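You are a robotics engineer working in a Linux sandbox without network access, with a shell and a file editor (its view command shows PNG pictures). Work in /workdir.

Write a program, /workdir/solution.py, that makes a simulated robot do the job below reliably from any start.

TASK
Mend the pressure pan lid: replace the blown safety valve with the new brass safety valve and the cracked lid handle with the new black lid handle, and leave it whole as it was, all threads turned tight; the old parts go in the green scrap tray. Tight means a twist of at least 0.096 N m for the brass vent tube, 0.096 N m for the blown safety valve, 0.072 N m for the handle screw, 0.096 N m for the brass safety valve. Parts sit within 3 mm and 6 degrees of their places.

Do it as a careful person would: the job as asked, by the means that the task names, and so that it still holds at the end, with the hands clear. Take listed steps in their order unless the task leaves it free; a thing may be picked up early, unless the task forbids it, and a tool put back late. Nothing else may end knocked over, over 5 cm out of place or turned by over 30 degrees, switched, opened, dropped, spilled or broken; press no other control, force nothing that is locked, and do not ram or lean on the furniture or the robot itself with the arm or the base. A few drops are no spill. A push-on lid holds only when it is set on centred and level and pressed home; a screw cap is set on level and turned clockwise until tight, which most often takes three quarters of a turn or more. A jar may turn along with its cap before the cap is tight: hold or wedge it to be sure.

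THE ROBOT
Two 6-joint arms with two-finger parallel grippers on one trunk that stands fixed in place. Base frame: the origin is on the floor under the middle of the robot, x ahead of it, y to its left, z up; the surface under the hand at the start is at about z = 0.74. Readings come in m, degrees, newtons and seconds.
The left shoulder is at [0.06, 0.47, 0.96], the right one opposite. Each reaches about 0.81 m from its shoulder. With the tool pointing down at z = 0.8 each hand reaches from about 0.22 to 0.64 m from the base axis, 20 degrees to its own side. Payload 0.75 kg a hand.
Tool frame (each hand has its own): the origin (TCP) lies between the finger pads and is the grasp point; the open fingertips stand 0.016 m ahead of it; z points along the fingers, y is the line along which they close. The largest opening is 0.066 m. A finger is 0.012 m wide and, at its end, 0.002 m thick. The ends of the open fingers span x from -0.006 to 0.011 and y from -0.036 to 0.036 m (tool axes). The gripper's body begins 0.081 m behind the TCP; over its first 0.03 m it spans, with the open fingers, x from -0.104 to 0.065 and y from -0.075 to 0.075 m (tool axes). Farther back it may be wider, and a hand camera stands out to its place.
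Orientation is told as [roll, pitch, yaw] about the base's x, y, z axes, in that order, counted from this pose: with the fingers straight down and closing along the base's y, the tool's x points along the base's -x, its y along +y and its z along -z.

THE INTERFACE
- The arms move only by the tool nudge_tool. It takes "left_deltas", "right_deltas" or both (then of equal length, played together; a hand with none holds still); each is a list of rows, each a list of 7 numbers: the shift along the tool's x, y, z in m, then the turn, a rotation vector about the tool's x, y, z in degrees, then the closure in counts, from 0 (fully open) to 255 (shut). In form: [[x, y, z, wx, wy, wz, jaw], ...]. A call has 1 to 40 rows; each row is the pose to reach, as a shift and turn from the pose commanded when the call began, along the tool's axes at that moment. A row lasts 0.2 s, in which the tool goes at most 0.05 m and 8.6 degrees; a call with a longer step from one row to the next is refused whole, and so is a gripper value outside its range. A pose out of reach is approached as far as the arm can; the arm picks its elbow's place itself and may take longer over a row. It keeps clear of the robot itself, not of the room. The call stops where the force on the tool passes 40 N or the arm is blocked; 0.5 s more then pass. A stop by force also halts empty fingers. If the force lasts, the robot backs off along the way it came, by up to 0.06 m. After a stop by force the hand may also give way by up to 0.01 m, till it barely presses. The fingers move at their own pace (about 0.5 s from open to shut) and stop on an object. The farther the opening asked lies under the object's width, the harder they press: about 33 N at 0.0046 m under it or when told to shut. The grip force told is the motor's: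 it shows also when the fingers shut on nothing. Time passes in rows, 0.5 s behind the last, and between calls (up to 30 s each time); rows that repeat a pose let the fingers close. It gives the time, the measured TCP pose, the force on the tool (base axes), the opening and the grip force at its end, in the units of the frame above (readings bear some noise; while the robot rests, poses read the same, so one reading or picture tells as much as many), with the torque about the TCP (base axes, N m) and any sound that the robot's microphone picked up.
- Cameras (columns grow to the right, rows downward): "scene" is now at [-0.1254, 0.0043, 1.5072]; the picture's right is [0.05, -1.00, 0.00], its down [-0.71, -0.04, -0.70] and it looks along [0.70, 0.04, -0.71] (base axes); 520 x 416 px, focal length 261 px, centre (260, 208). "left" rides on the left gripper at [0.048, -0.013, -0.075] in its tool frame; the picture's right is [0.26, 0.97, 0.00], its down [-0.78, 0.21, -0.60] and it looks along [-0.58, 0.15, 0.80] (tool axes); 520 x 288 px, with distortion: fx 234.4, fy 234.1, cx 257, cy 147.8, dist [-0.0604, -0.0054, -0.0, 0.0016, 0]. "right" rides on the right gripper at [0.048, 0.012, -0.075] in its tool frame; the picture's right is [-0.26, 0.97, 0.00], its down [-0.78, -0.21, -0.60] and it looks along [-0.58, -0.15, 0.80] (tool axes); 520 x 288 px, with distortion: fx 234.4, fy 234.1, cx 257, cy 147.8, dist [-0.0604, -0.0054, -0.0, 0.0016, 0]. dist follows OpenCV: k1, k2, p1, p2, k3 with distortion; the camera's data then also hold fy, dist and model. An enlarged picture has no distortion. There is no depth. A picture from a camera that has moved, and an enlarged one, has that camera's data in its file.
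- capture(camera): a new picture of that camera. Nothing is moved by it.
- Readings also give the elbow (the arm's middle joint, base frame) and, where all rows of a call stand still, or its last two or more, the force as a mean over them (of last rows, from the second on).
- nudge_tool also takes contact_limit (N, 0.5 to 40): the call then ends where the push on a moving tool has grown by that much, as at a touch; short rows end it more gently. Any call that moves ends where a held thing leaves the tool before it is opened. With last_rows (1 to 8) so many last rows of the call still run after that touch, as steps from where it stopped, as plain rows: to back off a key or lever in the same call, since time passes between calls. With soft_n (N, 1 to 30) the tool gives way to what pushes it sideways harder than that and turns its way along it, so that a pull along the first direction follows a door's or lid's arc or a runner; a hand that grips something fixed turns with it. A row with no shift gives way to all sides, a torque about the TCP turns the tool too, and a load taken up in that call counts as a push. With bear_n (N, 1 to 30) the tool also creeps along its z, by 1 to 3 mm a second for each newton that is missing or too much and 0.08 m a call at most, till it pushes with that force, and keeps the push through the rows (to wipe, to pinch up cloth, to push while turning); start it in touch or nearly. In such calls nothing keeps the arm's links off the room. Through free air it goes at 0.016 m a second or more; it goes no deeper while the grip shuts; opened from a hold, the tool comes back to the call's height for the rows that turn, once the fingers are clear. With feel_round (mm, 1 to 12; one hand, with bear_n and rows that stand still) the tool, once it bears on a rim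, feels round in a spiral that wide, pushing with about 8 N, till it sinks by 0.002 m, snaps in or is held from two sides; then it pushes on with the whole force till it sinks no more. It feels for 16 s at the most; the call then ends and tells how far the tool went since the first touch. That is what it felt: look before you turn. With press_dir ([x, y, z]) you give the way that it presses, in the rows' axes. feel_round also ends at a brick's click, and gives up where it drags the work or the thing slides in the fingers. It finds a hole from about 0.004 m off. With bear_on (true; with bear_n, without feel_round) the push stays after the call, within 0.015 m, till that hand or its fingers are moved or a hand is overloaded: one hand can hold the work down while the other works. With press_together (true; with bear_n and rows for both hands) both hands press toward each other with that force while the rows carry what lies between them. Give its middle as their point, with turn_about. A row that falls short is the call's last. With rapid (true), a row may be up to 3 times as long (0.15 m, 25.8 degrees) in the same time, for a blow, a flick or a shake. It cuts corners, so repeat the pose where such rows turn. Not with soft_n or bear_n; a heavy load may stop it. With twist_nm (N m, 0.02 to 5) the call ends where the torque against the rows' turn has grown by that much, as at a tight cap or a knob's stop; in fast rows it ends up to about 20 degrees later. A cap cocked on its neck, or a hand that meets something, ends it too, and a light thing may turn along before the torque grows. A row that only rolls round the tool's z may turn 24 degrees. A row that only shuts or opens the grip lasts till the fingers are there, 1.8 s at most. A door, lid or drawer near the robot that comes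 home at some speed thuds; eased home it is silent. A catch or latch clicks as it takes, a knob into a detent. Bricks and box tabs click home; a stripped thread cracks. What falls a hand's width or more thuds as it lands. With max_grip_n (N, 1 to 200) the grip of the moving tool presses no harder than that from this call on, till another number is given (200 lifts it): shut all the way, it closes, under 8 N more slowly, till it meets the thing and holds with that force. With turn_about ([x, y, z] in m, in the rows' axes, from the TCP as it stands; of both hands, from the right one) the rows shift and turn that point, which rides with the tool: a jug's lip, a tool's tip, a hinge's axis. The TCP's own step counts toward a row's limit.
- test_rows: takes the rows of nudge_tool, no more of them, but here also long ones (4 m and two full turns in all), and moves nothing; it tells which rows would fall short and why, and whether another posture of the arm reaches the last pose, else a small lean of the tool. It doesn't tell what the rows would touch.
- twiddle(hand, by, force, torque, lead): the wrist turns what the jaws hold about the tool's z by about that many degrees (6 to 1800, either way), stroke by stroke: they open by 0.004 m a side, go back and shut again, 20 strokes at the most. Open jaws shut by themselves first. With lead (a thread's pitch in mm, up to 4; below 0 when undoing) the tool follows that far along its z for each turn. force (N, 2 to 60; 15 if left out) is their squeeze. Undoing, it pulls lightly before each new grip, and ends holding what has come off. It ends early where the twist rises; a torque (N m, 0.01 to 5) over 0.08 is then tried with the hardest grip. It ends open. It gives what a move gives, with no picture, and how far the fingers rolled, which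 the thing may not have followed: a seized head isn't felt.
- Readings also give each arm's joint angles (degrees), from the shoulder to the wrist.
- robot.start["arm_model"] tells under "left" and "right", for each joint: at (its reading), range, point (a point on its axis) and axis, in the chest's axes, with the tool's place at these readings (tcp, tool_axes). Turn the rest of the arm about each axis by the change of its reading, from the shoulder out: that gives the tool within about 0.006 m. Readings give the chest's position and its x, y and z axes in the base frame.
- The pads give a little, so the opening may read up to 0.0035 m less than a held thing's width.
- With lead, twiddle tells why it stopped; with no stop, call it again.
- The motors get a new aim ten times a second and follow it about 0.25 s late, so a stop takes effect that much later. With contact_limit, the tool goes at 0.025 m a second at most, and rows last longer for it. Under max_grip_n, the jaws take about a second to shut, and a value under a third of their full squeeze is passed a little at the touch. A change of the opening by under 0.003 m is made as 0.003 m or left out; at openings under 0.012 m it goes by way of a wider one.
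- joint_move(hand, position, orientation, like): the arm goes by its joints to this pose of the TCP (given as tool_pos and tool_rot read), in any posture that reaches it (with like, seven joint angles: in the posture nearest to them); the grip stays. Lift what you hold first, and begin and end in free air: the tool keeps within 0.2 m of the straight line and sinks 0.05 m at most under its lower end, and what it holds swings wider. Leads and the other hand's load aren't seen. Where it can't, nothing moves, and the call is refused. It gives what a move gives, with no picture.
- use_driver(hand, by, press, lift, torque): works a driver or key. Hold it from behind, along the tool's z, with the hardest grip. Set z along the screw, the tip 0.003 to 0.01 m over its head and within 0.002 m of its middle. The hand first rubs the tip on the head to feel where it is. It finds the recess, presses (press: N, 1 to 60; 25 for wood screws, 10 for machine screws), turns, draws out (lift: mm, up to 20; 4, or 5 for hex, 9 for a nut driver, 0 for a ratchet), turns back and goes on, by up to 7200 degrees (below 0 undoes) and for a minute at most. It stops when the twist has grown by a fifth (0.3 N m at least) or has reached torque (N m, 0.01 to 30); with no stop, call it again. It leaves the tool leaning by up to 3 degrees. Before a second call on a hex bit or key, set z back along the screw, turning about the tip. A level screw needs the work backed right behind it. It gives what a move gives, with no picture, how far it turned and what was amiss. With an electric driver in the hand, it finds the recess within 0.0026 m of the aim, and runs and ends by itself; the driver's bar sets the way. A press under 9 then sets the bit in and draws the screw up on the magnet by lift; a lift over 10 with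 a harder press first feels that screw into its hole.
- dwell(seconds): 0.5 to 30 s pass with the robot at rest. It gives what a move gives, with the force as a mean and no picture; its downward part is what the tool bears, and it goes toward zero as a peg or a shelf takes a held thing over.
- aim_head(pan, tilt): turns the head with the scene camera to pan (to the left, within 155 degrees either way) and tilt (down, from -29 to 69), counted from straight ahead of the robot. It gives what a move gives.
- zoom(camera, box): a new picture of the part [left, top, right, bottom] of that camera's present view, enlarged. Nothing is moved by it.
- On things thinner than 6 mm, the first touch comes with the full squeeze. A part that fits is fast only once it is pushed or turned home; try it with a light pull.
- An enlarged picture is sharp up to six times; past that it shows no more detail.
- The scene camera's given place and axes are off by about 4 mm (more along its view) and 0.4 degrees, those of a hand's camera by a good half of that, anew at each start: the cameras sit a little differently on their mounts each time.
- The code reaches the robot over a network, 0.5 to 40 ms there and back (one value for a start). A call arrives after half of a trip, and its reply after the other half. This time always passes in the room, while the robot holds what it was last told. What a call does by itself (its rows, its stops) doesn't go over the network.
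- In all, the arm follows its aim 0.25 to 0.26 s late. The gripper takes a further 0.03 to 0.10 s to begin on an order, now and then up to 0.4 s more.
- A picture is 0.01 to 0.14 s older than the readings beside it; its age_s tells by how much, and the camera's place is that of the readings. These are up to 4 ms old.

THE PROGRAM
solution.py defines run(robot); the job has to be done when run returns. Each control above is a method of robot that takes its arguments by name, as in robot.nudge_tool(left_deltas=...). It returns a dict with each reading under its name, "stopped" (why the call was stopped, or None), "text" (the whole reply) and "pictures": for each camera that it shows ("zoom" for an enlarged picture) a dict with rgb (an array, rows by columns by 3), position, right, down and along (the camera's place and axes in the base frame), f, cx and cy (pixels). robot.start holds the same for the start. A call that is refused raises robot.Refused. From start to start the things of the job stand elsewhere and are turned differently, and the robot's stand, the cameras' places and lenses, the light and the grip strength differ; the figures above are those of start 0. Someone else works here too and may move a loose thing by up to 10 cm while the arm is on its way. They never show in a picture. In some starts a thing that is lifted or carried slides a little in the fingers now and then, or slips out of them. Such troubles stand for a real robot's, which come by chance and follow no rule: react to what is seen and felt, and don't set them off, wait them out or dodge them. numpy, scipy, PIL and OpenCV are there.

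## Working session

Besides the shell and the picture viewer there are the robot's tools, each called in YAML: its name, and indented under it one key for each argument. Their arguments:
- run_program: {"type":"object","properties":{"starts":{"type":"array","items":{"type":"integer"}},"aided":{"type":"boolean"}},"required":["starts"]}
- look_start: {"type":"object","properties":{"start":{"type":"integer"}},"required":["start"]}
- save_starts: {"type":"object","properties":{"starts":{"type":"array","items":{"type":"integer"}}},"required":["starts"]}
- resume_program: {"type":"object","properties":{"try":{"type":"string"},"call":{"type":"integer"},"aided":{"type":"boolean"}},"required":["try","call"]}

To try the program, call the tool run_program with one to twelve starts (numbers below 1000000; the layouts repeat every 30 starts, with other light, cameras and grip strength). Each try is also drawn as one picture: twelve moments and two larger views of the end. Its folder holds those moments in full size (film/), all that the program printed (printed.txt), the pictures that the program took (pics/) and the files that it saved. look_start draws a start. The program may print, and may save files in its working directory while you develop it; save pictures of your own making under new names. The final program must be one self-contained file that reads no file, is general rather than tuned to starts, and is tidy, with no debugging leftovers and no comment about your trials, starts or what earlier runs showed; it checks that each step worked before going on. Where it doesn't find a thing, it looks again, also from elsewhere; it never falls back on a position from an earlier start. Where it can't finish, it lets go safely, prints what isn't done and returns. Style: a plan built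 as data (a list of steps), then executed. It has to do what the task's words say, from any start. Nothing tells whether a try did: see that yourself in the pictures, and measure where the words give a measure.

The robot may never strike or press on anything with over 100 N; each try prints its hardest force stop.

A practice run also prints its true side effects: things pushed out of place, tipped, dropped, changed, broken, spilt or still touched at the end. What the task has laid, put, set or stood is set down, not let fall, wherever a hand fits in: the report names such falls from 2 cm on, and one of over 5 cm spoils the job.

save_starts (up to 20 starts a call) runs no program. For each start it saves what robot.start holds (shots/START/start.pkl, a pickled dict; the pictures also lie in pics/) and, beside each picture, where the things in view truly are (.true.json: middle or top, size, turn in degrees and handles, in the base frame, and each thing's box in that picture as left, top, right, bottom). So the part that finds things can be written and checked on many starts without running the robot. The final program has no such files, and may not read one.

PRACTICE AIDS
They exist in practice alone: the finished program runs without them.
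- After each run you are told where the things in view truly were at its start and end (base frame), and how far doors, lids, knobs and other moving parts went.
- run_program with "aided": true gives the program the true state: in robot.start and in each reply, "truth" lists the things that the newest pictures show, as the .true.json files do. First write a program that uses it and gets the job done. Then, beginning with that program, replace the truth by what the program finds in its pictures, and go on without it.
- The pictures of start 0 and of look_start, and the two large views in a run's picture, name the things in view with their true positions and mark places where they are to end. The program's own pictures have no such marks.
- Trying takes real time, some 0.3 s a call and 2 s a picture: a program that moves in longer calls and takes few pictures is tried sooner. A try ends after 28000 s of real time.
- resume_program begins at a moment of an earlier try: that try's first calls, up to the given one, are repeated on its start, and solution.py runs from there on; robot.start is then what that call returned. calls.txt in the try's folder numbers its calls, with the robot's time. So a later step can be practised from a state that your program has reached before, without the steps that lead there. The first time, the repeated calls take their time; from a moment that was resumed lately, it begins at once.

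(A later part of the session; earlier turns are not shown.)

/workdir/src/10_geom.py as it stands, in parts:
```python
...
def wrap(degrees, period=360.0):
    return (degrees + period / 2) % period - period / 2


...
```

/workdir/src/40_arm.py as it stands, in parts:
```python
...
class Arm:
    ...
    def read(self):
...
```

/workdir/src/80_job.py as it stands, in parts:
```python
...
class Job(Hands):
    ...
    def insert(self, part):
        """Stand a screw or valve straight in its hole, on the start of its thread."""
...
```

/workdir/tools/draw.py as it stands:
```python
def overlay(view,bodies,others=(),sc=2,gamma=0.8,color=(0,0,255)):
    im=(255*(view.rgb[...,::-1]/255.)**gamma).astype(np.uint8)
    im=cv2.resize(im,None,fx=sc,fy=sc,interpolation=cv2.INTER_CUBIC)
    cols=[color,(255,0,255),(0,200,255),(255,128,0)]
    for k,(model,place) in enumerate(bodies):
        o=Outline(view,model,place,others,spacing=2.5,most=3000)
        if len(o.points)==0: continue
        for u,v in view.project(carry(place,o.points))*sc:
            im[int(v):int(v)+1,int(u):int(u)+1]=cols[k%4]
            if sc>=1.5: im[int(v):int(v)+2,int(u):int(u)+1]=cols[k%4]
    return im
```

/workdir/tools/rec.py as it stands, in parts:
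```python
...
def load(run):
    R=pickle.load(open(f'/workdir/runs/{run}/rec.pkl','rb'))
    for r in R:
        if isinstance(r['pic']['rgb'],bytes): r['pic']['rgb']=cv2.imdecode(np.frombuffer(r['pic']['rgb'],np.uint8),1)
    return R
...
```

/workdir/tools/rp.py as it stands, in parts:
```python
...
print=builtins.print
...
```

```bash
cd /workdir && cat > /tmp/w/l3.py <<'EOF'
import sys,re,glob; sys.path.insert(0,'/workdir/tools')
from rp import *
for d in sorted(glob.glob('/workdir/runs/038_*')):
    L=open(d+'/log.txt').read(); C=pickle.load(open(d+'/calls.pkl','rb'))['calls']
    st={int(m.group(2)):int(m.group(1)) for m in re.finditer(r'#(\d+) STEP (\d+)',L)}
    fol=[int(m.group(1)) for m in re.finditer(r'#(\d+)   follows',L)]
    out={0:[],1:[]}
    for n in range(st[2],fol[1]+1):
        T=C[n-1]['reply'].get('truth') or []
        lid=[t for t in T if t['name']=='pressure pan lid' and t.get('centre') and t['centre'][2]<0.8]
        if not lid: continue
        for t in T:
            if t['name']=='handle screw':
                r=np.linalg.norm((np.array(t['centre'])-lid[0]['centre'])[:2])
                if r<0.12: out[int(r>0.086)].append((n,t['yaw']-lid[0]['yaw'],t['centre'][2]))
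    def show(seq,a):
        s=[x for x in seq if x[0]>=a]; o=[]; last=None
        for n,y,z in s:
            if last is None or abs(wrap(y-last))>2: o.append('%d:%+d'%(n,wrap(y-s[0][1]))); last=y
        return ' '.join(o)
    print(d[-2:],'steps',st[3],st[4],st[5],'outer',show(out[1],st[3]-4),'| inner',show(out[0],st[4]-4))
EOF
python3 /tmp/w/l3.py; sed -n '/^#221 /,/^#236 /p' runs/038_start70/log.txt | cut -c1-170
```

```text
60 steps 180 330 375 outer 176:+0 276:+5 288:-5 289:+14 304:+18 305:+14 319:+7 325:+19 326:+14 | inner 326:+0
61 steps 237 415 473 outer 233:+0 234:+3 333:-5 352:+5 368:+2 369:-4 383:+4 384:-18 404:-4 405:+0 411:-17 502:-22 | inner 411:+0
62 steps 204 346 400 outer 200:+0 259:-6 294:-14 295:-10 300:-14 328:-22 342:-25 419:-16 | inner 342:+0 368:+4
64 steps 187 316 359 outer 183:+0 227:-3 259:-18 267:-40 276:-45 282:-49 283:-52 | inner 312:+0
67 steps 215 380 424 outer 211:+0 290:-5 291:-2 312:+1 313:+5 319:+16 338:+9 348:+2 349:+10 357:+14 375:+19 | inner 376:+0
68 steps 173 298 349 outer 169:+0 170:-6 224:-9 249:-12 250:-9 255:-16 266:-10 271:-18 | inner 294:+0
69 steps 216 363 406 outer 212:+0 | inner 359:+0
70 steps 227 363 409 outer 223:+0 224:+3 275:-1 302:+6 303:-4 311:-9 316:+8 317:+5 325:-2 328:-5 346:-2 347:-10 353:-16 358:-8 434:-11 | inner 359:+0
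71 steps 224 358 409 outer 220:+0 280:+31 281:+38 288:+46 289:+58 303:+47 313:+36 324:+31 325:+43 338:+30 353:+36 374:+39 | inner 354:+0
72 steps 204 368 415 outer 200:+0 201:-3 287:-17 295:-11 296:+1 304:-12 305:-20 310:-35 311:-42 322:-46 323:-50 334:-65 | inner 364:+0
73 steps 216 371 429 outer 212:+0 213:-11 282:-5 290:-1 312:-6 313:-13 314:-18 315:-21 318:-28 350:-25 351:-28 361:-34 396:-31 | inner 367:+0 396:-24
78 steps 197 347 392 outer 193:+0 237:-5 275:-19 276:-26 283:-47 305:-33 313:-36 320:-56 | inner 343:+0
#221   sight l lid 0.86 n652 w0 [ 0.1 -0.   0.2  0.  -0.   0.1] offs [ 0.3  0.3 -0.1 -1.1  0.5  0. ] at 399 161 y-101.3 TRUE 401 149 760 y-102 t0 1.0s
#221   refit l outer screw 0.91 n205 w0 moved [-0.1 -0.1  0.1 -0.1 -0.1  0. ] on lid [109.8  -0.2  57.4] y-163 t0 TRUE 379 53 790 y-23 t0
#221   engage 6 rise 5.4 wound -196 tip [ 0.1 -0.4 56.5]
#222     strokes 5 19 -19.0 xyz [377.6  52.8 797.8] F [-2.2  2.6  1.1] op 7.7 T -0.01 real 915
#223     strokes 2 38 0 xyz [377.4  52.9 798.3] F [ 1.5 -0.8  0.6] op 7.4 T 0.04 real 924
#224     grip l 0.013 13.6 0.1
#225     roll 19.0 {} q -56.2 T 0.002 op 13.6
#226     grip l 0.013 13.6 0.1
#227     plumb off 0.3 F [ 6.5 -8.3 -2.5]
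#227 STEP 3 undo the inner screw t 408.3 real 929
#230    travel l 3 to [381.8  75.6 827.4] miss [-0.4  0.1 -0.4 -0.   0.4 -0. ]
#232   sight l lid 0.85 n1019 w0 [ 0.7  0.8 -0.5 -0.   0.  -0.1] offs [ 0.3  0.3 -0.1 -1.1  0.5  0. ] at 400 160 y-101.5 TRUE 401 149 760 y-102 t0 1.1s
#232   refit l inner screw 0.92 n193 w0 moved [-0.1  0.1  0.  -0.  -0.3  0. ] on lid [85.9  0.1 52. ] y0 t0 TRUE 385 76 785 y-102 t0
#235     settle 2 [-0.9  0.9  0.  -0.   0.6  0.1]
#237   sight l lid 0.81 n882 w0 [ 0.1 -0.2  0.4 -0.   0.   0. ] offs [ 0.3  0.3 -0.1 -1.1  0.5  0.1] at 400 160 y-101.4 TRUE 401 149 760 y-102 t0 2.6s
#237   refit l inner screw 0.92 n198 w0 moved [ 0.  -0.1  0.1  0.2 -0.3  0. ] on lid [85.9 -0.  52.1] y0 t0 TRUE 385 76 785 y-102 t0
#241     line_up 4 [-0.7  0.5 -8.9 -0.1  0.5  0. ]
#242     plumb off -0.8 F [-6.1  8.3  1.7]
#249     line_up 7 [-2.1  2.  -1.5  0.1  0.8  0.1]
#251     sink 2 left 0.6 xyz [383.6  73.4 793.4] F [-1.   2.6  0.4]
#252     sink 1 left 1.7 xyz [383.5  73.4 793.3] F [-0.1  0.5  3.2]
#253     bear 0 xyz [382.2  73.3 793.5] F [-3.   3.8 -1.4]
#255   sight l lid 0.81 n806 w0 [-0.1 -0.2  0.2 -0.   0.   0.1] offs [ 0.3  0.3 -0.  -1.2  0.5  0.1] at 399 160 y-101.3 TRUE 401 149 760 y-102 t0 1.1s
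#255   refit l inner screw 0.86 n194 w0 moved [-0.   0.1 -0.2  0.1  0.   0. ] on lid [85.9  0.1 52. ] y0 t0 TRUE 385 76 785 y-102 t0
#258     line_up 3 [-0.1 -0.2 -0.8 -0.5  0.1 -0.2]
#259     sink 1 left 0.2 xyz [382.5  75.9 792. ] F [-2.8  4.7  1.3]
#260     bear 0 xyz [382.8  75.8 791.8] F [ 3.8 -4.9  1.6]
#262   sight l lid 0.85 n778 w0 [-0.2  0.1 -0.1 -0.   0.   0. ] offs [ 0.3  0.3 -0.  -1.2  0.5  0.1] at 400 160 y-101.3 TRUE 401 149 760 y-102 t0 1.1s
#262   refit l inner screw 0.90 n190 w0 moved [ 0.   0.  -0.1 -0.  -0.2 -0. ] on lid [85.9  0.1 51.8] y0 t0 TRUE 385 76 785 y-102 t0
#262   engage 35 rise -0.2 wound 2159 tip [ 0.4  0.  51.3]
#263     roll 19.0 {} q -68.9 T -0.040 op 13.6
#264     grip l 0.0 7.7 32.8
#265     bear 6 xyz [382.6  76.1 791.9] F [ 2.  -2.7  2.3]
#266     roll -38.0 {} q -31.1 T -0.041 op 7.7
#267     bear 0 xyz [382.1  76.6 792.1] F [ 1.3 -1.9 -2.3]
#268     grip l 0.013 12.7 0.0
#269     roll 18.8 {} q -49.8 T 0.030 op 12.7
#270     sink 1 left 0.2 xyz [382.4  76.5 792. ] F [-0.9  1.3  3.5]
#271     bear 0 xyz [382.1  77.  792.4] F [-5.5  6.5  0.1]
#273   sight l lid 0.81 n801 w0 [-0.7 -1.   0.  -0.  -0.  -0.2] offs [ 0.4  0.3 -0.  -1.2  0.5  0.1] at 399 161 y-101.5 TRUE 400 150 760 y-102 t0 1.5s
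#273   refit l inner screw 0.84 n189 w0 moved [-0.   0.2 -0.1  0.1 -0.2  0. ] on lid [85.9  0.2 51.9] y37 t0 TRUE 384 77 785 y-66 t0
#273   engage 4 rise -0.1 wound 2122 tip [ 0.   0.  51.8]
#273   sameness 0.34
#274     roll 19.0 {} q -68.3 T 0.020 op 12.7
#275     grip l 0.0 7.4 32.9
#276     bear 7 xyz [383.2  76.6 792.6] F [ 4.6 -6.2  6.2]
#277     roll -38.0 {} q -31.2 T -0.020 op 7.4
#278     bear 0 xyz [383.1  76.8 792.9] F [ 1.8 -2.4 -1.3]
#279     grip l 0.013 13.3 0.0
#280     roll 18.8 {} q -49.7 T 0.050 op 13.3
#281     sink 1 left 1.4 xyz [383.8  77.9 793.2] F [-0.8  1.   2.5]
#282     bear 0 xyz [383.9  78.4 793.2] F [ 0.9 -0.7 -0.3]
#284   sight l lid 0.81 n703 w0 [-0.   1.6  0.3  0.  -0.   0.4] offs [ 0.4  0.3 -0.  -1.2  0.5  0.1] at 400 161 y-101.1 TRUE 401 149 760 y-102 t0 1.7s
#284   refit l inner screw 0.90 n189 w0 moved [-0.  -0.1  0.1  0.2 -0.6 -0. ] on lid [85.9 -0.1 52.1] y75 t0 TRUE 385 77 785 y-27 t0
#285     line_up 1 [ 0.3  0.4  0.  -0.5  0.4  0.2]
#286     bear 0 xyz [382.7  75.2 793.2] F [ 1.3 -1.8 -1.4]
#288   sight l lid 0.79 n775 w0 [ 0.1 -0.2 -0.  -0.  -0.   0.1] offs [ 0.4  0.3 -0.  -1.2  0.4  0.1] at 400 161 y-101.1 TRUE 401 149 760 y-102 t0 1.2s
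#288   refit l inner screw 0.81 n192 w0 moved [ 0.1 -0.  -0.1  0.2  0.2  0. ] on lid [86.  -0.2 51.9] y75 t0 TRUE 385 77 785 y-27 t0
#288   engage 8 rise -0.1 wound 2084 tip [ 1.5  0.  52.5]
#288   sameness 0.39
#288   WRENCHED inner screw -1 calls 61 wound 2084 TRUE 385 77 785 y-27 t0
#289     sink 1 left 0.0 xyz [381.5  75.9 791.9] F [-4.7  5.9  1.5]
#290     bear 0 xyz [381.7  75.9 792.1] F [-1.3  1.6 -0.4]
#292   sight l lid 0.81 n845 w0 [-0.  -0.  -0.1 -0.  -0.  -0.1] offs [ 0.4  0.3 -0.  -1.2  0.4  0.1] at 400 161 y-101.1 TRUE 401 149 760 y-102 t0 0.9s
#292   refit l inner screw 0.81 n196 w0 moved [ 0.   0.1 -0.1 -0.   0.2  0. ] on lid [86.1 -0.1 51.9] y75 t0 TRUE 385 77 785 y-27 t0
#297     line_up 5 [-0.2 -0.1  0.5 -0.6  0.4  0.2]
#298     sink 1 left 0.3 xyz [383.6  75.1 792.1] F [ 4.4 -4.2  4.8]
#299     bear 0 xyz [383.4  75.1 792.2] F [ 4.4 -5.3  0. ]
#301   sight l lid 0.81 n866 w0 [-0.   0.   0.1 -0.  -0.   0. ] offs [ 0.4  0.3 -0.  -1.2  0.4  0.1] at 400 161 y-101.1 TRUE 401 149 760 y-102 t0 1.4s
#301   refit l inner screw 0.84 n188 w0 moved [ 0.   0.1  0.   0.2 -0.1  0. ] on lid [86.1 -0.  51.9] y75 t0 TRUE 385 77 785 y-27 t0
#301   engage 13 rise -0.1 wound 2084 tip [ 1.4  0.5 51.5]
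#302     strokes 5 19 -19.0 xyz [383.9  75.8 793.5] F [ 3.  -3.3  0. ] op 7.4 T -0.01 real 1097
#303     strokes 5 38 0 xyz [384.   75.3 794. ] F [ 0.5 -0.9 -0.1] op 7.4 T 0.03 real 1122
#304     grip l 0.013 13.3 0.1
#305     roll 19.1 {} q -49.9 T 0.029 op 13.3
#306     sink 1 left 1.0 xyz [383.5  74.5 792.8] F [-3.5  2.5  1.6]
#307     bear 0 xyz [383.   74.  792.4] F [ 0.5 -0.5 -0.5]
#309   sight l lid 0.77 n897 w0 [ 0.6  1.2  0.   0.  -0.   0.7] offs [ 0.4  0.3 -0.  -1.2  0.5  0.1] at 400 160 y-100.4 TRUE 401 149 760 y-101 t0 1.2s
#309   refit l inner screw 0.83 n224 w0 moved [-0.  -0.2  0.1  0.2  0.3 -0. ] on lid [86.  -0.2 52.8] y95 t0 TRUE 386 76 786 y-20 t0
#309   engage 4 rise 0.8 wound 1704 tip [ 2.1 -0.7 51.8]
#310     strokes 5 19 -19.0 xyz [383.5  74.  793.3] F [ 0.5 -1.4  0. ] op 7.7 T -0.02 real 1152
#311     strokes 5 38 0 xyz [383.7  73.2 794.1] F [ 1.2 -1.   0.6] op 7.7 T 0.03 real 1181
#312     grip l 0.013 12.7 0.0
#313     roll 18.1 {} q -48.9 T 0.021 op 12.7
#315   sight l lid 0.80 n839 w0 [ 1.5 -0.1 -0.1  0.  -0.   0.6] offs [ 0.4  0.3 -0.  -1.2  0.5  0.1] at 398 159 y-99.8 TRUE 400 148 760 y-101 t0 1.2s
#315   refit l inner screw 0.87 n223 w0 moved [ 0.  -0.1 -0.2  0.2  0.1 -0. ] on lid [86.  -0.1 53.5] y115 t0 TRUE 386 74 787 y-9 t0
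#315   engage 2 rise 1.5 wound 1324 tip [ 1.2  0.8 53.9]
#316     strokes 5 19 -19.0 xyz [384.7  73.1 795. ] F [ 2.4 -0.6  0.1] op 7.4 T 0.01 real 1211
#317     strokes 5 38 0 xyz [385.   73.5 795.8] F [-1.4  2.8  0.8] op 7.4 T -0.01 real 1234
#318     grip l 0.013 13.3 0.0
#319     roll 18.3 {} q -48.1 T -0.010 op 13.3
#321   sight l lid 0.74 n807 w0 [ 0.4  1.1 -0.2 -0.   0.   0.6] offs [ 0.4  0.3 -0.  -1.3  0.4  0.1] at 399 159 y-99.2 TRUE 400 147 760 y-100 t0 1.2s
#321   refit l inner screw 0.86 n225 w0 moved [ 0.1  0.  -0.   0.  -0.   0. ] on lid [86.1  0.  54.3] y135 t0 TRUE 387 74 788 y2 t0
#322     plumb off 0.5 F [-1.6  2.5  1.7]
#322     line_up 0 [-0.4  0.  -0.5  0.2  1.3  0.3]
#324   sight l lid 0.75 n814 w0 [ 0.3 -0.1  0.2 -0.  -0.   0. ] offs [ 0.4  0.3  0.  -1.3  0.4  0.1] at 399 159 y-99.2 TRUE 400 147 760 y-100 t0 1.0s
#324   refit l inner screw 0.86 n226 w0 moved [ 0.  -0.1  0.1  0.1  0.1  0. ] on lid [86.1 -0.1 54.3] y135 t0 TRUE 387 74 788 y2 t0
#324   engage 5 rise 2.3 wound 944 tip [ 0.9  0.6 53.7]
#325     strokes 5 19 -19.0 xyz [383.5  73.6 792.1] F [-1.3  2.8  0.8] op 7.7 T -0.06 real 1271
#326     strokes 5 38 0 xyz [384.8  73.8 792.3] F [ 1.9 -1.5  3.7] op 7.7 T -0.04 real 1304
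#327     grip l 0.013 13.0 0.5
#328     roll 18.5 {} q -47.4 T 0.081 op 13.0
#330   sight l lid 0.75 n831 w0 [ 0.2 -0.4  0.2 -0.   0.   0. ] offs [ 0.4  0.3  0.  -1.3  0.4  0.2] at 398 158 y-99.1 TRUE 400 147 760 y-100 t0 1.1s
#330   refit l inner screw 0.83 n225 w0 moved [-0.2  0.3 -0.1  0.2 -0.3  0. ] on lid [85.8  0.3 55.1] y155 t0 TRUE 387 74 788 y7 t0
#331     plumb off 2.1 F [ 3.5 -4.4 -4.1]
#331     line_up 0 [ 0.3  0.2 -2.1  0.3  1.  -0.2]
#333   sight l lid 0.75 n840 w0 [ 0.1 -0.1  0.  -0.   0.   0. ] offs [ 0.4  0.2  0.  -1.3  0.4  0.2] at 398 158 y-99.1 TRUE 400 147 760 y-100 t0 1.1s
#333   refit l inner screw 0.87 n225 w0 moved [-0.2  0.1 -0.  -0.2  0.1  0. ] on lid [85.6  0.4 55. ] y155 t0 TRUE 387 74 788 y7 t0
#334     plumb off 2.7 F [-2.6  4.6  2.8]
#337     line_up 3 [-0.3 -0.5 -2.7  0.1  1.2 -0.2]
#339   sight l lid 0.75 n825 w0 [-0.1  0.  -0.3 -0.   0.   0. ] offs [ 0.4  0.2  0.  -1.3  0.3  0.2] at 398 158 y-99.1 TRUE 400 147 760 y-100 t0 0.9s
#339   refit l inner screw 0.90 n224 w0 moved [-0.  -0.   0.   0.1  0.2  0. ] on lid [85.6  0.3 55.1] y155 t0 TRUE 387 74 788 y7 t0
#340     plumb off -0.4 F [-4.1  5.4  1.7]
#343     line_up 3 [0.2 0.1 0.7 0.3 1.2 0.2]
#345   sight l lid 0.77 n834 w0 [ 0.1 -0.2  0.2 -0.   0.  -0.1] offs [ 0.4  0.2  0.1 -1.2  0.3  0.2] at 398 158 y-99.1 TRUE 400 147 760 y-100 t0 1.2s
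#345   refit l inner screw 0.86 n225 w0 moved [ 0.  -0.1  0.1  0.4  0.   0. ] on lid [85.6  0.2 55.2] y155 t0 TRUE 387 74 788 y7 t0
#345   engage 17 rise 3.2 wound 564 tip [ 1.3  0.1 53. ]
#346     strokes 5 19 -19.0 xyz [384.2  72.9 794.4] F [ 1.4 -0.4 -0.1] op 7.7 T -0.04 real 1362
#347     strokes 5 38 0 xyz [384.6  72.4 794.5] F [ 3.2 -2.8  1.3] op 7.7 T -0.01 real 1390
#348     grip l 0.013 13.0 0.0
#349     roll 19.0 {} q -47.3 T 0.041 op 13.0
#351   sight l lid 0.73 n808 w0 [ 0.8  0.3 -0.1 -0.   0.   0.5] offs [ 0.3  0.2  0.1 -1.2  0.3  0.2] at 397 158 y-98.7 TRUE 399 146 760 y-100 t0 2.5s
#351   refit l inner screw 0.87 n222 w0 moved [-0.3  0.1 -0.3  0.3 -0.1 -0. ] on lid [85.7  0.1 55.8] y175 t0 TRUE 387 73 789 y21 t0
#351   engage 2 rise 3.8 wound 184 tip [ 0.7 -0.  53.9]
#352     strokes 5 19 -19.0 xyz [384.7  71.6 795.1] F [-0.9  1.   0.4] op 7.7 T -0.04 real 1424
#353     strokes 5 38 0 xyz [385.5  71.8 795.5] F [0.1 0.8 1.5] op 7.7 T 0.01 real 1451
#354     grip l 0.013 12.7 0.0
#355     roll 18.6 {} q -47.2 T 0.003 op 12.7
#357   sight l lid 0.77 n805 w0 [ 0.4  0.6  0.3 -0.  -0.   0.1] offs [ 0.4  0.2  0.1 -1.3  0.3  0.2] at 398 157 y-98.6 TRUE 399 146 760 y-99 t0 1.4s
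#357   refit l inner screw 0.83 n224 w0 moved [-0.2  0.3 -0.2  0.1 -0.2  0. ] on lid [85.8  0.3 56.5] y-164 t0 TRUE 387 72 790 y31 t0
#357   engage 2 rise 4.5 wound -195 tip [ 0.4 -0.6 53.6]
#358     strokes 5 19 -19.0 xyz [384.2  72.1 795. ] F [ 3.2 -2.7  0.9] op 7.7 T 0.01 real 1481
#359     strokes 2 38 0 xyz [384.3  72.6 794.9] F [ 1.4 -0.8  0.9] op 7.7 T 0.03 real 1492
#360     grip l 0.013 12.7 0.0
#361     roll 19.0 {} q -47.3 T -0.003 op 12.7
#362     grip l 0.013 12.7 0.1
#363     plumb off -1.1 F [ 6.2 -6.3 -4. ]
#363 STEP 4 stand the inner screw in the rack t 678.7 real 1498
#363  TAKE left inner screw cost 0.6 lean 0 open 23 tip [ 0.  -2.8 -2.5] q [ 51.  42.  73.   1.  64. -36.]
#365    travel l 2 to [385.1  69.3 832.7] miss [ 1.7 -0.4  0.2  0.1 -0.1  0.4]
#367   sight l lid 0.75 n1105 w0 [-0.3 -0.7 -0.7 -0.1  0.  -0.5] offs [ 0.4  0.2  0.1 -1.3  0.2  0.2] at 398 157 y-99.1 TRUE 399 146 760 y-100 t0 2.7s
#367   refit l inner screw 0.92 n230 w0 moved [-0.   0.3  0.1 -0.1 -0.  -0. ] on lid [86.   0.3 56.9] y101 t0 TRUE 386 72 790 y-65 t0
#371     settle 3 [-0.9  0.5  0.2  0.1 -0.  -0.1]
#373   sight l lid 0.74 n998 w0 [ 0.1  0.1  0.  -0.   0.  -0.1] offs [ 0.4  0.2  0.1 -1.3  0.2  0.2] at 398 157 y-99.2 TRUE 399 146 760 y-100 t0 1.7s
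#373   refit l inner screw 0.92 n229 w0 moved [ 0.  -0.   0.1  0.2 -0.1 -0. ] on lid [86.   0.3 57. ] y101 t0 TRUE 386 72 790 y-65 t0
#374     line_up 1 [ -0.1  -0.5 -12.3  -0.1  -0.4  -0.2]
#375     plumb off 1.7 F [-1.   1.3  2.1]
#382     line_up 7 [-0.8  0.5 -4.2 -0.  -0.3 -0.2]
#383     sink 1 left -2.0 xyz [383.   70.5 793.1] F [-4.1  4.7  1.5]
#384     grip l 0.0 7.7 33.2
#385     plumb off -4.7 F [ 1.6 -1.9 -3.8]
#386   follows False [0.59, 0.51]
#387     plumb off 1.2 F [ 7.6 -9.7 -2.7]
#388   refit l inner screw 0.92 n146 w0 moved [ 0.6  0.  -0.2 -0.3 -0.6 -0. ] on left [ 2.   0.1 11.2] y90 t1 TRUE 383 74 815 y-68 t0
#388  PUT left inner screw repair tray [-70.4   0.   22. ] 0 cost 0.2 lean 2 open 23 q [ 14.  18. 129.  -0.  34. -68.]
#391    travel l 3 to [392.1 402.7 807.3] miss [ 0.6  0.3 -0.5  0.2 -0.2  0.2]
#393   sight l repair tray 0.84 n822 w0 [ 1.  -0.4 -1.4 -0.3 -0.3 -0.1] offs [ 0.5  0.1 -0.  -1.5  0.8  0.4] at 427 409 y6.7 TRUE 429 407 760 y-84 t0 1.0s
#394   refit l inner screw 0.94 n137 w0 moved [-0.1 -0.1  0.2  0.8 -0.2 -0. ] on left [ 1.9  0.1 11.4] y90 t1 TRUE 394 403 805 y-63 t0
#395    travel l 1 to [357.2 398.8 794.2] miss [-2.1 -0.4 -1.9 -0.1  0.5 -0.2]
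#397     settle 1 [-0.2  0.5  0.6  0.2  0.3  0.4]
#399   sight l repair tray 0.88 n613 w0 [-0.4  0.2  0.1 -0.1  0.1 -0.1] offs [ 0.5  0.1 -0.  -1.7  0.7  0.5] at 427 409 y6.6 TRUE 429 407 760 y-84 t0 0.5s
#399   refit l inner screw 0.91 n209 w0 moved [-0.   0.   0.2  0.1  0.3 -0. ] on left [ 1.9  0.1 11.6] y90 t0 TRUE 360 399 772 y-63 t1
#400     line_up 1 [-1.7  0.7 -2.6 -0.1  0.6 -0.1]
#401     sink 1 left -0.5 xyz [355.1 401.3 755.3] F [-4.1  1.   3. ]
#401   sunk to 11.3 aside [-1.9  0.6] holes [[0.0, 0.0]]
#402     plumb off -0.1 F [-4.7  0.6  5.4]
#404     sink 2 left 0.8 xyz [354.8 401.9 744.8] F [-4.3  0.7 10.1]
#404   sunk to 0.8 aside [-2.2  1.2] holes [[0.0, 0.0]]
#404   PLUGGED inner screw 8 0.8
#405     bear 2 xyz [355.2 399.9 758.4] F [-2.9 -0.2  2.8]
#406     grip l 0.0232 23.6 0.1
#407     plumb off 1.1 F [ 1.3 -1.2 -4.1]
#409   sight l repair tray 0.85 n637 w0 [ 0.2  0.9 -0.1 -0.1  0.  -0.1] offs [ 0.6  0.1 -0.  -1.8  0.7  0.6] at 427 409 y6.4 TRUE 429 408 760 y-84 t0 0.6s
#409   refit l inner screw 0.83 n232 w0 moved [-1.1  0.7 -0.  -0.2 -0.1 -0.1] on repair tray [-71.2   0.4  22.1] y0 t0 TRUE 359 401 755 y-63 t0
#409 STEP 5 stand the outer screw in the rack t 736.4 real 1591
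#411    travel l 2 to [380.8  48.4 853.4] miss [ 2.8 -0.4  3.9 -1.  -0.1  0.4]
#413   sight l lid 0.75 n1222 w0 [-2.2 -3.2  0.2 -0.1  0.2 -1.4] offs [ 0.5  0.2 -0.3 -1.7  0.6  0.7] at 399 158 y-100.4 TRUE 398 146 760 y-101 t0 1.1s
#413   refit l outer screw 0.85 n236 w0 moved [ 0.7  0.2  0.3 -0.3  0.5  0.1] on lid [110.7   0.2  57.1] y102 t0 TRUE 379 49 790 y-145 t0
#413  TAKE left outer screw cost 4.0 lean 7 open 23 tip [ 0.   4.7 -1.1] q [ 50.  40.  78.   7.  56. 139.]
#416    travel l 3 to [379.2  54.1 832.7] miss [-0.2  0.2 -0.8  0.3  0.1 -0.3]
#418   sight l lid 0.73 n1034 w0 [ 0.8 -1.3  0.9  0.  -0.1  0. ] offs [ 0.4  0.4 -0.4 -1.7  0.7  0.6] at 399 158 y-100.3 TRUE 398 146 760 y-101 t0 2.8s
#418   refit l outer screw 0.84 n233 w0 moved [-0.6  0.3 -0.1  0.1 -0.3  0. ] on lid [110.1   0.5  57. ] y102 t0 TRUE 379 49 790 y-145 t0
#420     settle 1 [ 0.5  0.9 -0.4  0.3  0.1  0.4]
#422   sight l lid 0.73 n898 w0 [ 0.4 -0.4  0.3  0.  -0.  -0.2] offs [ 0.3  0.4 -0.4 -1.7  0.7  0.7] at 399 158 y-100.4 TRUE 398 146 760 y-101 t0 1.7s
#422   refit l outer screw 0.85 n230 w0 moved [-0.1  0.  -0.   0.5 -0.2 -0. ] on lid [109.9   0.5  57. ] y102 t0 TRUE 379 49 790 y-145 t0
#423     line_up 1 [  0.5  -0.  -11.2  -0.3  -0.4   0.1]
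#424     plumb off 1.1 F [-0.7  0.4  2.3]
#431     line_up 7 [-0.5  1.1 -3.5  0.2 -0.3 -0. ]
#433     sink 2 left 1.4 xyz [380.3  55.6 798.1] F [-3.2  2.7  2. ]
#434     grip l 0.0 7.4 32.5
#435     plumb off -5.0 F [  8.1 -10.4  -7.5]
#436   follows False [0.7, 0.66]
#437     plumb off -9.9 F [ 6.9 -7.8 -9.4]
#438   refit l outer screw 0.74 n124 w0 moved [-0.7  0.3  0.7 -2.  -9.5  0. ] on left [ 5.5  0.2 17.7] y-90 t10 TRUE 378 55 803 y-151 t4
#438  PUT left outer screw repair tray [-30.3   0.   22. ] 0 cost 2.2 lean 17 open 23 q [ -1.  20. 127.  33.  32.  69.]
#440 SOUND ['heard: thud, thud, thud, thud']
#441    travel l 3 to [393.9 433.6 812. ] miss [ 1.  -1.8  0.8  0.3 -0.5 -0.3]
#443   sight l repair tray 0.11 n460 w1 [ 0. -0. -0.  0.  0.  0.] offs [ 0.3  0.4 -0.4 -1.7  0.7  0.7] at 427 409 y6.4 TRUE 429 408 760 y-84 t0 2.4s
#443 >>> Setback in 'stand the outer screw in the rack': the repair tray is not where it was
#444     bear 0 xyz [393.5 435.4 811.1] F [ 1.  -0.1 -1.1]
#445     plumb off 1.2 F [ 5.5  0.8 -4.3]
#446   refit l outer screw 0.73 n116 w0 moved [-0.7  0.2  0.5 -0.2  3.9  0. ] on left [ 4.5  0.4 18.1] y-90 t4 TRUE 398 425 819 y-149 t18
#446  PUT left outer screw repair tray [-70.4   0.   22. ] -30 cost 1.5 lean 13 open 23 q [  3.  18. 130.  23.  36.  51.]
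#447    travel l 1 to [368. 426. 813.] miss [ 2.1  0.8  0.2  0.1 -0.6 -0.1]
#449   sight l repair tray 0.06 n752 w0 [-0. -0. -0.  0.  0.  0.] offs [ 0.3  0.4 -0.4 -1.7  0.7  0.7] at 427 409 y6.4  3.4s
#450     grip l 0.0 7.4 33.2
#451    travel l 1 to [372.3 424.3 784. ] miss [ 4.1  0.6  1.2  0.1 -0.8  0.3]
#451     sink 0 left 0.0 xyz [368.2 423.7 782.8] F [-6.  -0.2  2.6]
#452     sink 1 left -1.4 xyz [366.5 423.2 777.4] F [-1.   0.5  2.4]
#453     sink 1 left -2.2 xyz [365.8 422.7 772.6] F [-2.   0.4  1.3]
#454     sink 1 left -2.2 xyz [364.8 422.4 768.6] F [-1.5  0.1  2.4]
#455     sink 1 left -1.7 xyz [363.4 422.5 765. ] F [-3.9  0.1  2. ]
#456     sink 1 left -0.5 xyz [363.2 422.8 762.2] F [-1.5  0.5  2.1]
#457     sink 1 left -1.1 xyz [361.2 422.8 757.7] F [-2.9  0.4  3.5]
#459     sink 2 left 1.6 xyz [360.9 421.4 756.4] F [-2.   1.1 14.5]
#461     sink 2 left 5.4 xyz [361.  421.4 756.2] F [-7.8  1.4 22.8]
#462     bear 0 xyz [360.9 421.4 756.5] F [-4.2  0.8  7.3]
#463     grip l 0.0194 19.2 0.0
#463   SET DOWN outer screw 20 None True
#464     bear 0 xyz [362.  421.  757.3] F [ 0.2 -0.5 -2.6]
#465     grip l None 19.2 0.0
#466     plumb off 2.5 F [ 4.9  0.3 -4.7]
#468    travel l 1 to [ 280.   549.9 1064. ] miss [ 0.9  2.7 -0.5  0.2  0.6 -0.1]
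#486 >>> Setback in 'stand the outer screw in the rack': the repair tray is nowhere to be seen
#504 >>> Setback in 'stand the outer screw in the rack': the repair tray is nowhere to be seen
#522 >>> Setback in 'stand the outer screw in the rack': the repair tray is nowhere to be seen
#540 >>> Setback in 'stand the outer screw in the rack': the repair tray is nowhere to be seen
#558 >>> Setback in 'stand the outer screw in the rack': the repair tray is nowhere to be seen
#558 >>> left: ['stand the outer screw in the rack'] real 1953
```

```bash
cd /workdir; wc src/*.py; cat src/80_job.py
```

```text
   208    955   7597 src/10_geom.py
   286   2137  16367 src/20_vision.py
    72    686   4440 src/30_models.py
   409   2459  20501 src/40_arm.py
   141   1013   7087 src/50_things.py
   221   1591  12836 src/60_bench.py
   233   1735  14585 src/65_find.py
   448   2694  22978 src/70_handling.py
   301   1818  15051 src/80_job.py
    64    328   2757 src/90_plan.py
  2383  15416 124199 total


# ---------------------------------------------------------------- the steps of the job

FACE = MM * np.stack([*np.meshgrid(*[np.linspace(-3.2, 3.2, 64)] * 2), np.full((64, 64), 4.0)], -1)


def face_disc(radius):
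    return np.repeat(np.linalg.norm(FACE[..., :2], axis=-1, keepdims=True) < radius, 3, -1).astype(np.float32)


def face_of(view, head):
    """The fine detail in the top of a screw's head, as if seen from straight above."""
    tone, disc = tone_of(view.read(view.smooth, view.project(carry(head, FACE)))), face_disc(2.6 * MM)
    return tone - cv2.GaussianBlur(tone * disc, (0, 0), 2.5) / (cv2.GaussianBlur(disc, (0, 0), 2.5) + 1e-6)


def sameness(before, after):
    """Near 1 where the cross in a screw's head has not turned between two looks."""
    return cv2.matchTemplate(before, after[5:-5, 5:-5], cv2.TM_CCORR_NORMED, mask=face_disc(2 * MM)[5:-5, 5:-5]).max()


class Job(Hands):
    """Each step first sees what is left of it to do, so that it can be tried again."""

    home = None

    def survey(self):
        for arm in self.arms:
            if not arm.calibrated:
                arm.calibrate()
        for base in self.bases:
            if base.seat is None:
                self.locate(base)
        self.map_table()
        self.visit(self.left, self.tray)
        if self.things["new valve"] not in self.known():
            self.search(self.things["new valve"])

    def empty_hands(self):
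        for arm in self.arms:
            thing = self.held(arm)
            if thing:
                self.set_down(arm, thing)
            if arm.height() < TABLE + 0.1:
                arm.bear()
                self.withdraw(arm, max(arm.opening + 6 * MM, 0.014) if arm.jaw == SHUT else None)

    def recover(self):
        """After a setback: free the hands, and find what has gone astray."""
        for arm in self.arms:
            arm.shunned += [arm.place] if arm.height() < TABLE + 0.1 else []
        self.empty_hands()
        for base in self.bases:
            if base.lost:
                self.regain(base)
        for thing in self.things.values():
            if thing.lost:
                self.search(thing)
        if self.home is not None and self.beyond(self.lid.place) > 0.035:
            self.pull_in()

    def regain(self, base):
        """Find a tray or the lid anew, and then each loose part on it by itself."""
        loose = [thing for thing in self.whole(base)[0] if thing.wound <= 0]
        self.locate(base)
        for thing in loose:
            thing.seen, thing.lost, thing.hints = False, True, [(base, thing.seat)]

    def beyond(self, place):
        """How far the lid's threads lie too far out for an upright left hand, with the lid at a place."""
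        return max(self.left.distance(carry(place, post.seat[:3, 3])) for post in (OUTER, VENT)) - 0.52

    def pull_in(self):
        """Slide the lid to where the left hand can stand upright over its screws."""
        arm, lid = self.left, self.lid
        self.visit(arm, lid)
        self.home = lid.place if self.home is None else self.home

        def cost(place):
            far = self.right.distance(carry(place, (0.175, 0, 0))) - 0.58
            return (gap(place, lid.place)[0] / 0.1 + (gap(place, lid.place)[1] / 30) ** 2
                    + (max(self.beyond(place), 0) / 0.01) ** 2 + (max(far, 0) / 0.04) ** 2)

        if self.beyond(lid.place) > 0.018:
            options = [shift(x * MM, y * MM) @ lid.place @ spin(turned)
                       for x, y, turned in product(range(-160, 21, 10), range(-60, 161, 10), range(-24, 25, 8))]
            self.drag_lid(next(place for place in sorted(options, key=cost) if self.can_slide(place)))
            if self.beyond(lid.place) > 0.035:
                raise Trouble("the lid is still too far away")

    def put_back(self):
        """Slide the lid to where it stood."""
        distance, angle = gap(self.lid.place, self.home)
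        if (distance > 0.015 or angle > 8) and self.can_slide(self.home):
            self.drag_lid(self.home)

    def store(self, part, side, tray):
        """Set a part down in a tray, the same way up as it is."""
        arm, tray, kind = getattr(self, side), self.things[tray], part.kind
        if part.holder is not tray:
            self.undo(part)
            rests = [rest for rest in kind.rests if abs(rest[2, 2] - part.place[2, 2]) < 0.55]
            seats = [seat for rest in rests for seat in self.free_seats(part, tray, rest, [arm])]
            self.bring(part, arm, Spot(tray, [seat @ spin(angle) for seat in seats for angle in kind.spins]))

    def shelve(self, part):
        """Stand a screw in the rack."""
        if part.holder is not self.tray or part.seat[2, 2] < 0.95:
            self.undo(part)
            self.bring(part, self.left, self.rack(part))

    def mount(self, part):
        """Put the handle on the lid's studs, or the guard on the handle. What lies over it has to come off first."""
        handle, guard = self.things["new handle"], self.things["guard"]
        screws = [thing for thing in self.known() if thing.kind is SCREWS and thing.holder is self.lid]
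        if part is guard:
            self.mount(handle)
        for attempt in range(4):
            if self.misfit(part) < (1.3 + 0.3 * attempt if part is guard else 3.0) * MM:
                return
            if part is guard and self.misfit(part) < 9 * MM:
                self.straighten(self.left, part)
            else:
                for screw in screws:
                    self.shelve(screw)
                if part is handle and guard.holder is self.lid:
                    self.store(guard, "left", "repair tray")
                self.bring(part, self.left, Spot(self.lid, [np.eye(4)], 0.0 if part is guard else STUDS))
            self.examine(self.left, self.lid, part.focus)
        raise Trouble(f"the {part.name} does not sit in its place")

    def stands(self, part, within=3 * MM):
        """Whether a screw or valve is in its hole."""
        if not part.post or part.holder is not self.lid:
            return False
        length = part.kind.thread.length
        return (np.linalg.norm((part.seat - part.post.seat)[:2, 3]) < within and part.seat[2, 2] > 0.97
                and part.rise < length + min(0.6 * (-part.kind.foot[2] - length), 3.5 * MM))

    def insert(self, part):
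        """Stand a screw or valve straight in its hole, on the start of its thread."""
        thread, plates = part.kind.thread, [self.things[name] for name in ("new handle", "guard") if part.kind is SCREWS]
        seats = [shift(0, 0, thread.length) @ part.post.seat @ spin(heading) for heading in range(0, 360, 30)]
        for _ in range(4):
            if self.stands(part, 3 * MM if part.wound > 0 else min(0.9 + 0.25 * part.tries, 3) * MM):
                return
            if plates:
                self.mount(plates[-1])
            self.bring(part, self.left, Spot(self.lid, seats, -part.kind.foot[2] - thread.length, plates))
            part.tries += 1
        raise Trouble(f"the {part.name} does not stand in its hole")

    # ------------------------------------------------------------ turning

    def engage(self, part, sign):
        """Have the open fingers round a screw or valve. Gives the roll at which to grip it for a stroke.
        A screw's head is so flat that the fingertips have to rest on the guard while it is near its seat."""
        arm, post, thread = self.left, part.post, part.kind.thread
        slacks = [((0.6 * MM, 0.6 * MM, 1.5 * MM), (2, 2, 13 if thread.period else 0.1))]
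        wide, rested = thread.opening + 7 * MM, 0.0

        def hover():
            return np.clip(0.8 * (part.rise - 1.6 * MM) if sign > 0 else 0.6 * (part.rise - 0.7 * MM), 0, 2.4 * MM)

        def tool():
            return self.lid.place @ pose((part.seat - post.seat)[:3, 3] * (1, 1, 0) + hover() * UP) @ post.tool

        if np.greater(gap(arm.place, tool()), (8 * MM, 15)).any():
            self.approach(arm, part, tool, wide, slacks)
        for attempt in range(7):
            resting = not thread.period and hover() < 0.3 * MM
            if resting:
                if abs(arm.told[2, 3] - rested) > 0.25 * MM:
                    arm.sink(carry(tool(), TIP)[2] - 1.2 * MM, again=attempt > 0)
                arm.bear(post.rest)
                rested = arm.told[2, 3]
            view = self.examine(arm, part, slacks=slacks)[-1]
            miss = arm.miss(tool(), TIP)
            aside, high = np.linalg.norm(miss[:2]), abs(miss[2]) > thread.leeway * (1.5 if resting else 1.1) + 0.1 * MM * attempt
            if aside < thread.leeway * (1 + 0.15 * attempt) and not high and abs(miss[5]) < 3:
                break
            if aside > 3 * MM or high and resting:
                arm.grip(wide)
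                arm.plumb(carry(tool(), TIP)[2] + 4 * MM)
                arm.settle(shift(0, 0, 3 * MM) @ tool())
                self.descend(arm, tool())
            elif high:
                arm.plumb(carry(tool(), TIP)[2])
            arm.line_up(tool(), within=0.45 * thread.leeway)
        else:
            raise Trouble(f"the fingers do not get round the {part.name}")
        arm.set_jaw(thread.opening)
        if thread.period:
            start = -0.4 * sign * post.half
            return start + wrap(yaw_of(arm.place) - yaw_of(part.place) - start, thread.period)
        part.face = face_of(view, pose(part.place[:3, 3], self.lid.place[:3, :3]))
        return -sign * post.half

    def wind(self, part, degrees):
        """Note that a part has been turned clockwise by so much."""
        thread = part.kind.thread
        rise = np.clip(part.rise - degrees / 360 * thread.pitch, 0, thread.length)
        part.seat = shift(0, 0, rise) @ part.post.seat @ spin(yaw_of(part.seat) - degrees)
        part.wound += degrees
        self.lid.stray = NUDGED

    def grips_it(self, part):
        return -2.6 * MM < self.left.opening - part.kind.thread.width < 3 * MM

    def let_go(self, part):
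        """Open the fingers and roll back to the middle of the stroke."""
        self.left.grip(part.kind.thread.opening)
        self.left.roll(wrap(yaw_of(self.left.place) - yaw_of(self.lid.place @ part.post.tool)))

    def spin_to(self, part, sign, goal):
        """Turn a part that runs easily till `wound` has come to a goal. The part's height keeps that count honest.
        Tells whether it got there."""
        arm, half, thread, idle = self.left, part.post.half, part.kind.thread, 0.0
        for _ in range(int(abs(goal - part.wound) / (10 * half)) + 4):
            if sign * (goal - part.wound) <= 0 or sign > 0 and idle > 600 and part.rise > thread.length - MM:
                break
            start = self.engage(part, sign)
            if (part.rise if sign > 0 else thread.length - part.rise) > 1.3 * MM:
                seen = 360 * (thread.length - part.rise + sign * 0.8 * MM) / thread.pitch
                idle += max(part.wound - seen, 0.0)
                part.wound = sign * min(sign * part.wound, sign * seen)
            rolled = 0.0
            for _ in range(2):
                count = int(np.clip(np.ceil(sign * (goal - part.wound) / (2 * half)), 1, 4 if thread.period else 5))
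                starts = [start] + [-sign * half] * (count - 1)
                sound = not arm.strokes([angle - rolled for angle in starts], sign * half - rolled) and self.grips_it(part)
                if sound or sign > 0:
                    self.wind(part, sum(sign * half - angle for angle in starts))
                if not sound or sign * (goal - part.wound) <= 0:
                    break
                start, rolled = -sign * half, sign * half
            self.let_go(part)
        return sign * (goal - part.wound) <= 0

    def wrench(self, part, sign, needed):
        """Slow strokes with the lid pressed down: clockwise till so many have met the part's seat, the other way
        till so many have turned it. At its seat a valve stops the wrist or takes the lid along, and a screw
        stays behind in the fingers."""
        arm, post, thread = self.left, part.post, part.kind.thread
        start, count = self.engage(part, sign), 0
        for stroke in range(int(700 / post.half)):
            heading, before, touching = yaw_of(self.lid.place), part.face, arm.touching
            arm.roll(start)
            arm.grip(0.0)
            sound, stopped, rolled = self.grips_it(part), None, 0.0
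            if sound:
                arm.bear(thread.press + (min(stroke, 6) if sign < 0 else 0))
                rolled = yaw_of(arm.place)
                stopped = arm.roll(sign * post.half - start, pace=5.0, **(dict(twist_nm=thread.twist) if sign > 0 else {}))
                sound, rolled = self.grips_it(part), wrap(rolled - yaw_of(arm.place))
                self.wind(part, rolled)
                arm.bear(post.rest if touching else 0)
            self.let_go(part)
            self.lid.stray = (2 * MM, 0.5 * post.half)
            start = self.engage(part, sign)
            if thread.period:
                turned = rolled - wrap(heading - yaw_of(self.lid.place))
                stuck = stopped or abs(rolled - turned) > 8
            else:
                stuck = sameness(before, part.face) > 0.6
                turned = 0.0 if stuck else rolled
            part.wound += turned - rolled
            if sound:
                count = count + 1 if bool(stuck) == (sign > 0) else max(count - 2, 0)
            if count == needed:
                return
        raise Trouble(f"the {part.name} does not {'get tight' if sign > 0 else 'come loose'}")

    def undo(self, part):
        """Unscrew a part till it stands loose in its hole."""
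        if self.stands(part) and part.wound > -0.1 * part.full - 220:
            if part.wound > part.full - 270:
                self.wrench(part, -1, 1 if part.kind.thread.period else 2)
            if not self.spin_to(part, -1, -0.1 * part.full - 220):
                raise Trouble(f"the {part.name} does not come out")
            self.withdraw(self.left, part.kind.thread.opening)

    def run_down(self, part, goal=None):
        """Screw a part in by so many degrees, or else till about its seat. One that doesn't catch its thread
        has to come out again."""
        self.insert(part)
        if not self.spin_to(part, 1, goal or part.full + (-130 if part.kind.thread.period else 130)):
            if part.rise > part.kind.thread.length - MM:
                self.shelve(part)
            raise Trouble(f"the {part.name} does not go in")

    def tighten(self, part):
        """Turn a part on till it is tight on its seat. One that sticks before its seat has to come out again."""
        self.run_down(part)
        self.wrench(part, 1, 2 if part.kind.thread.period else 4)
        if part.rise > 2 * MM:
            self.shelve(part)
            raise Trouble(f"the {part.name} stuck before its seat")
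        part.seat, part.wound = part.post.seat @ spin(yaw_of(part.seat)), part.full
        self.withdraw(self.left, part.kind.thread.opening)
```

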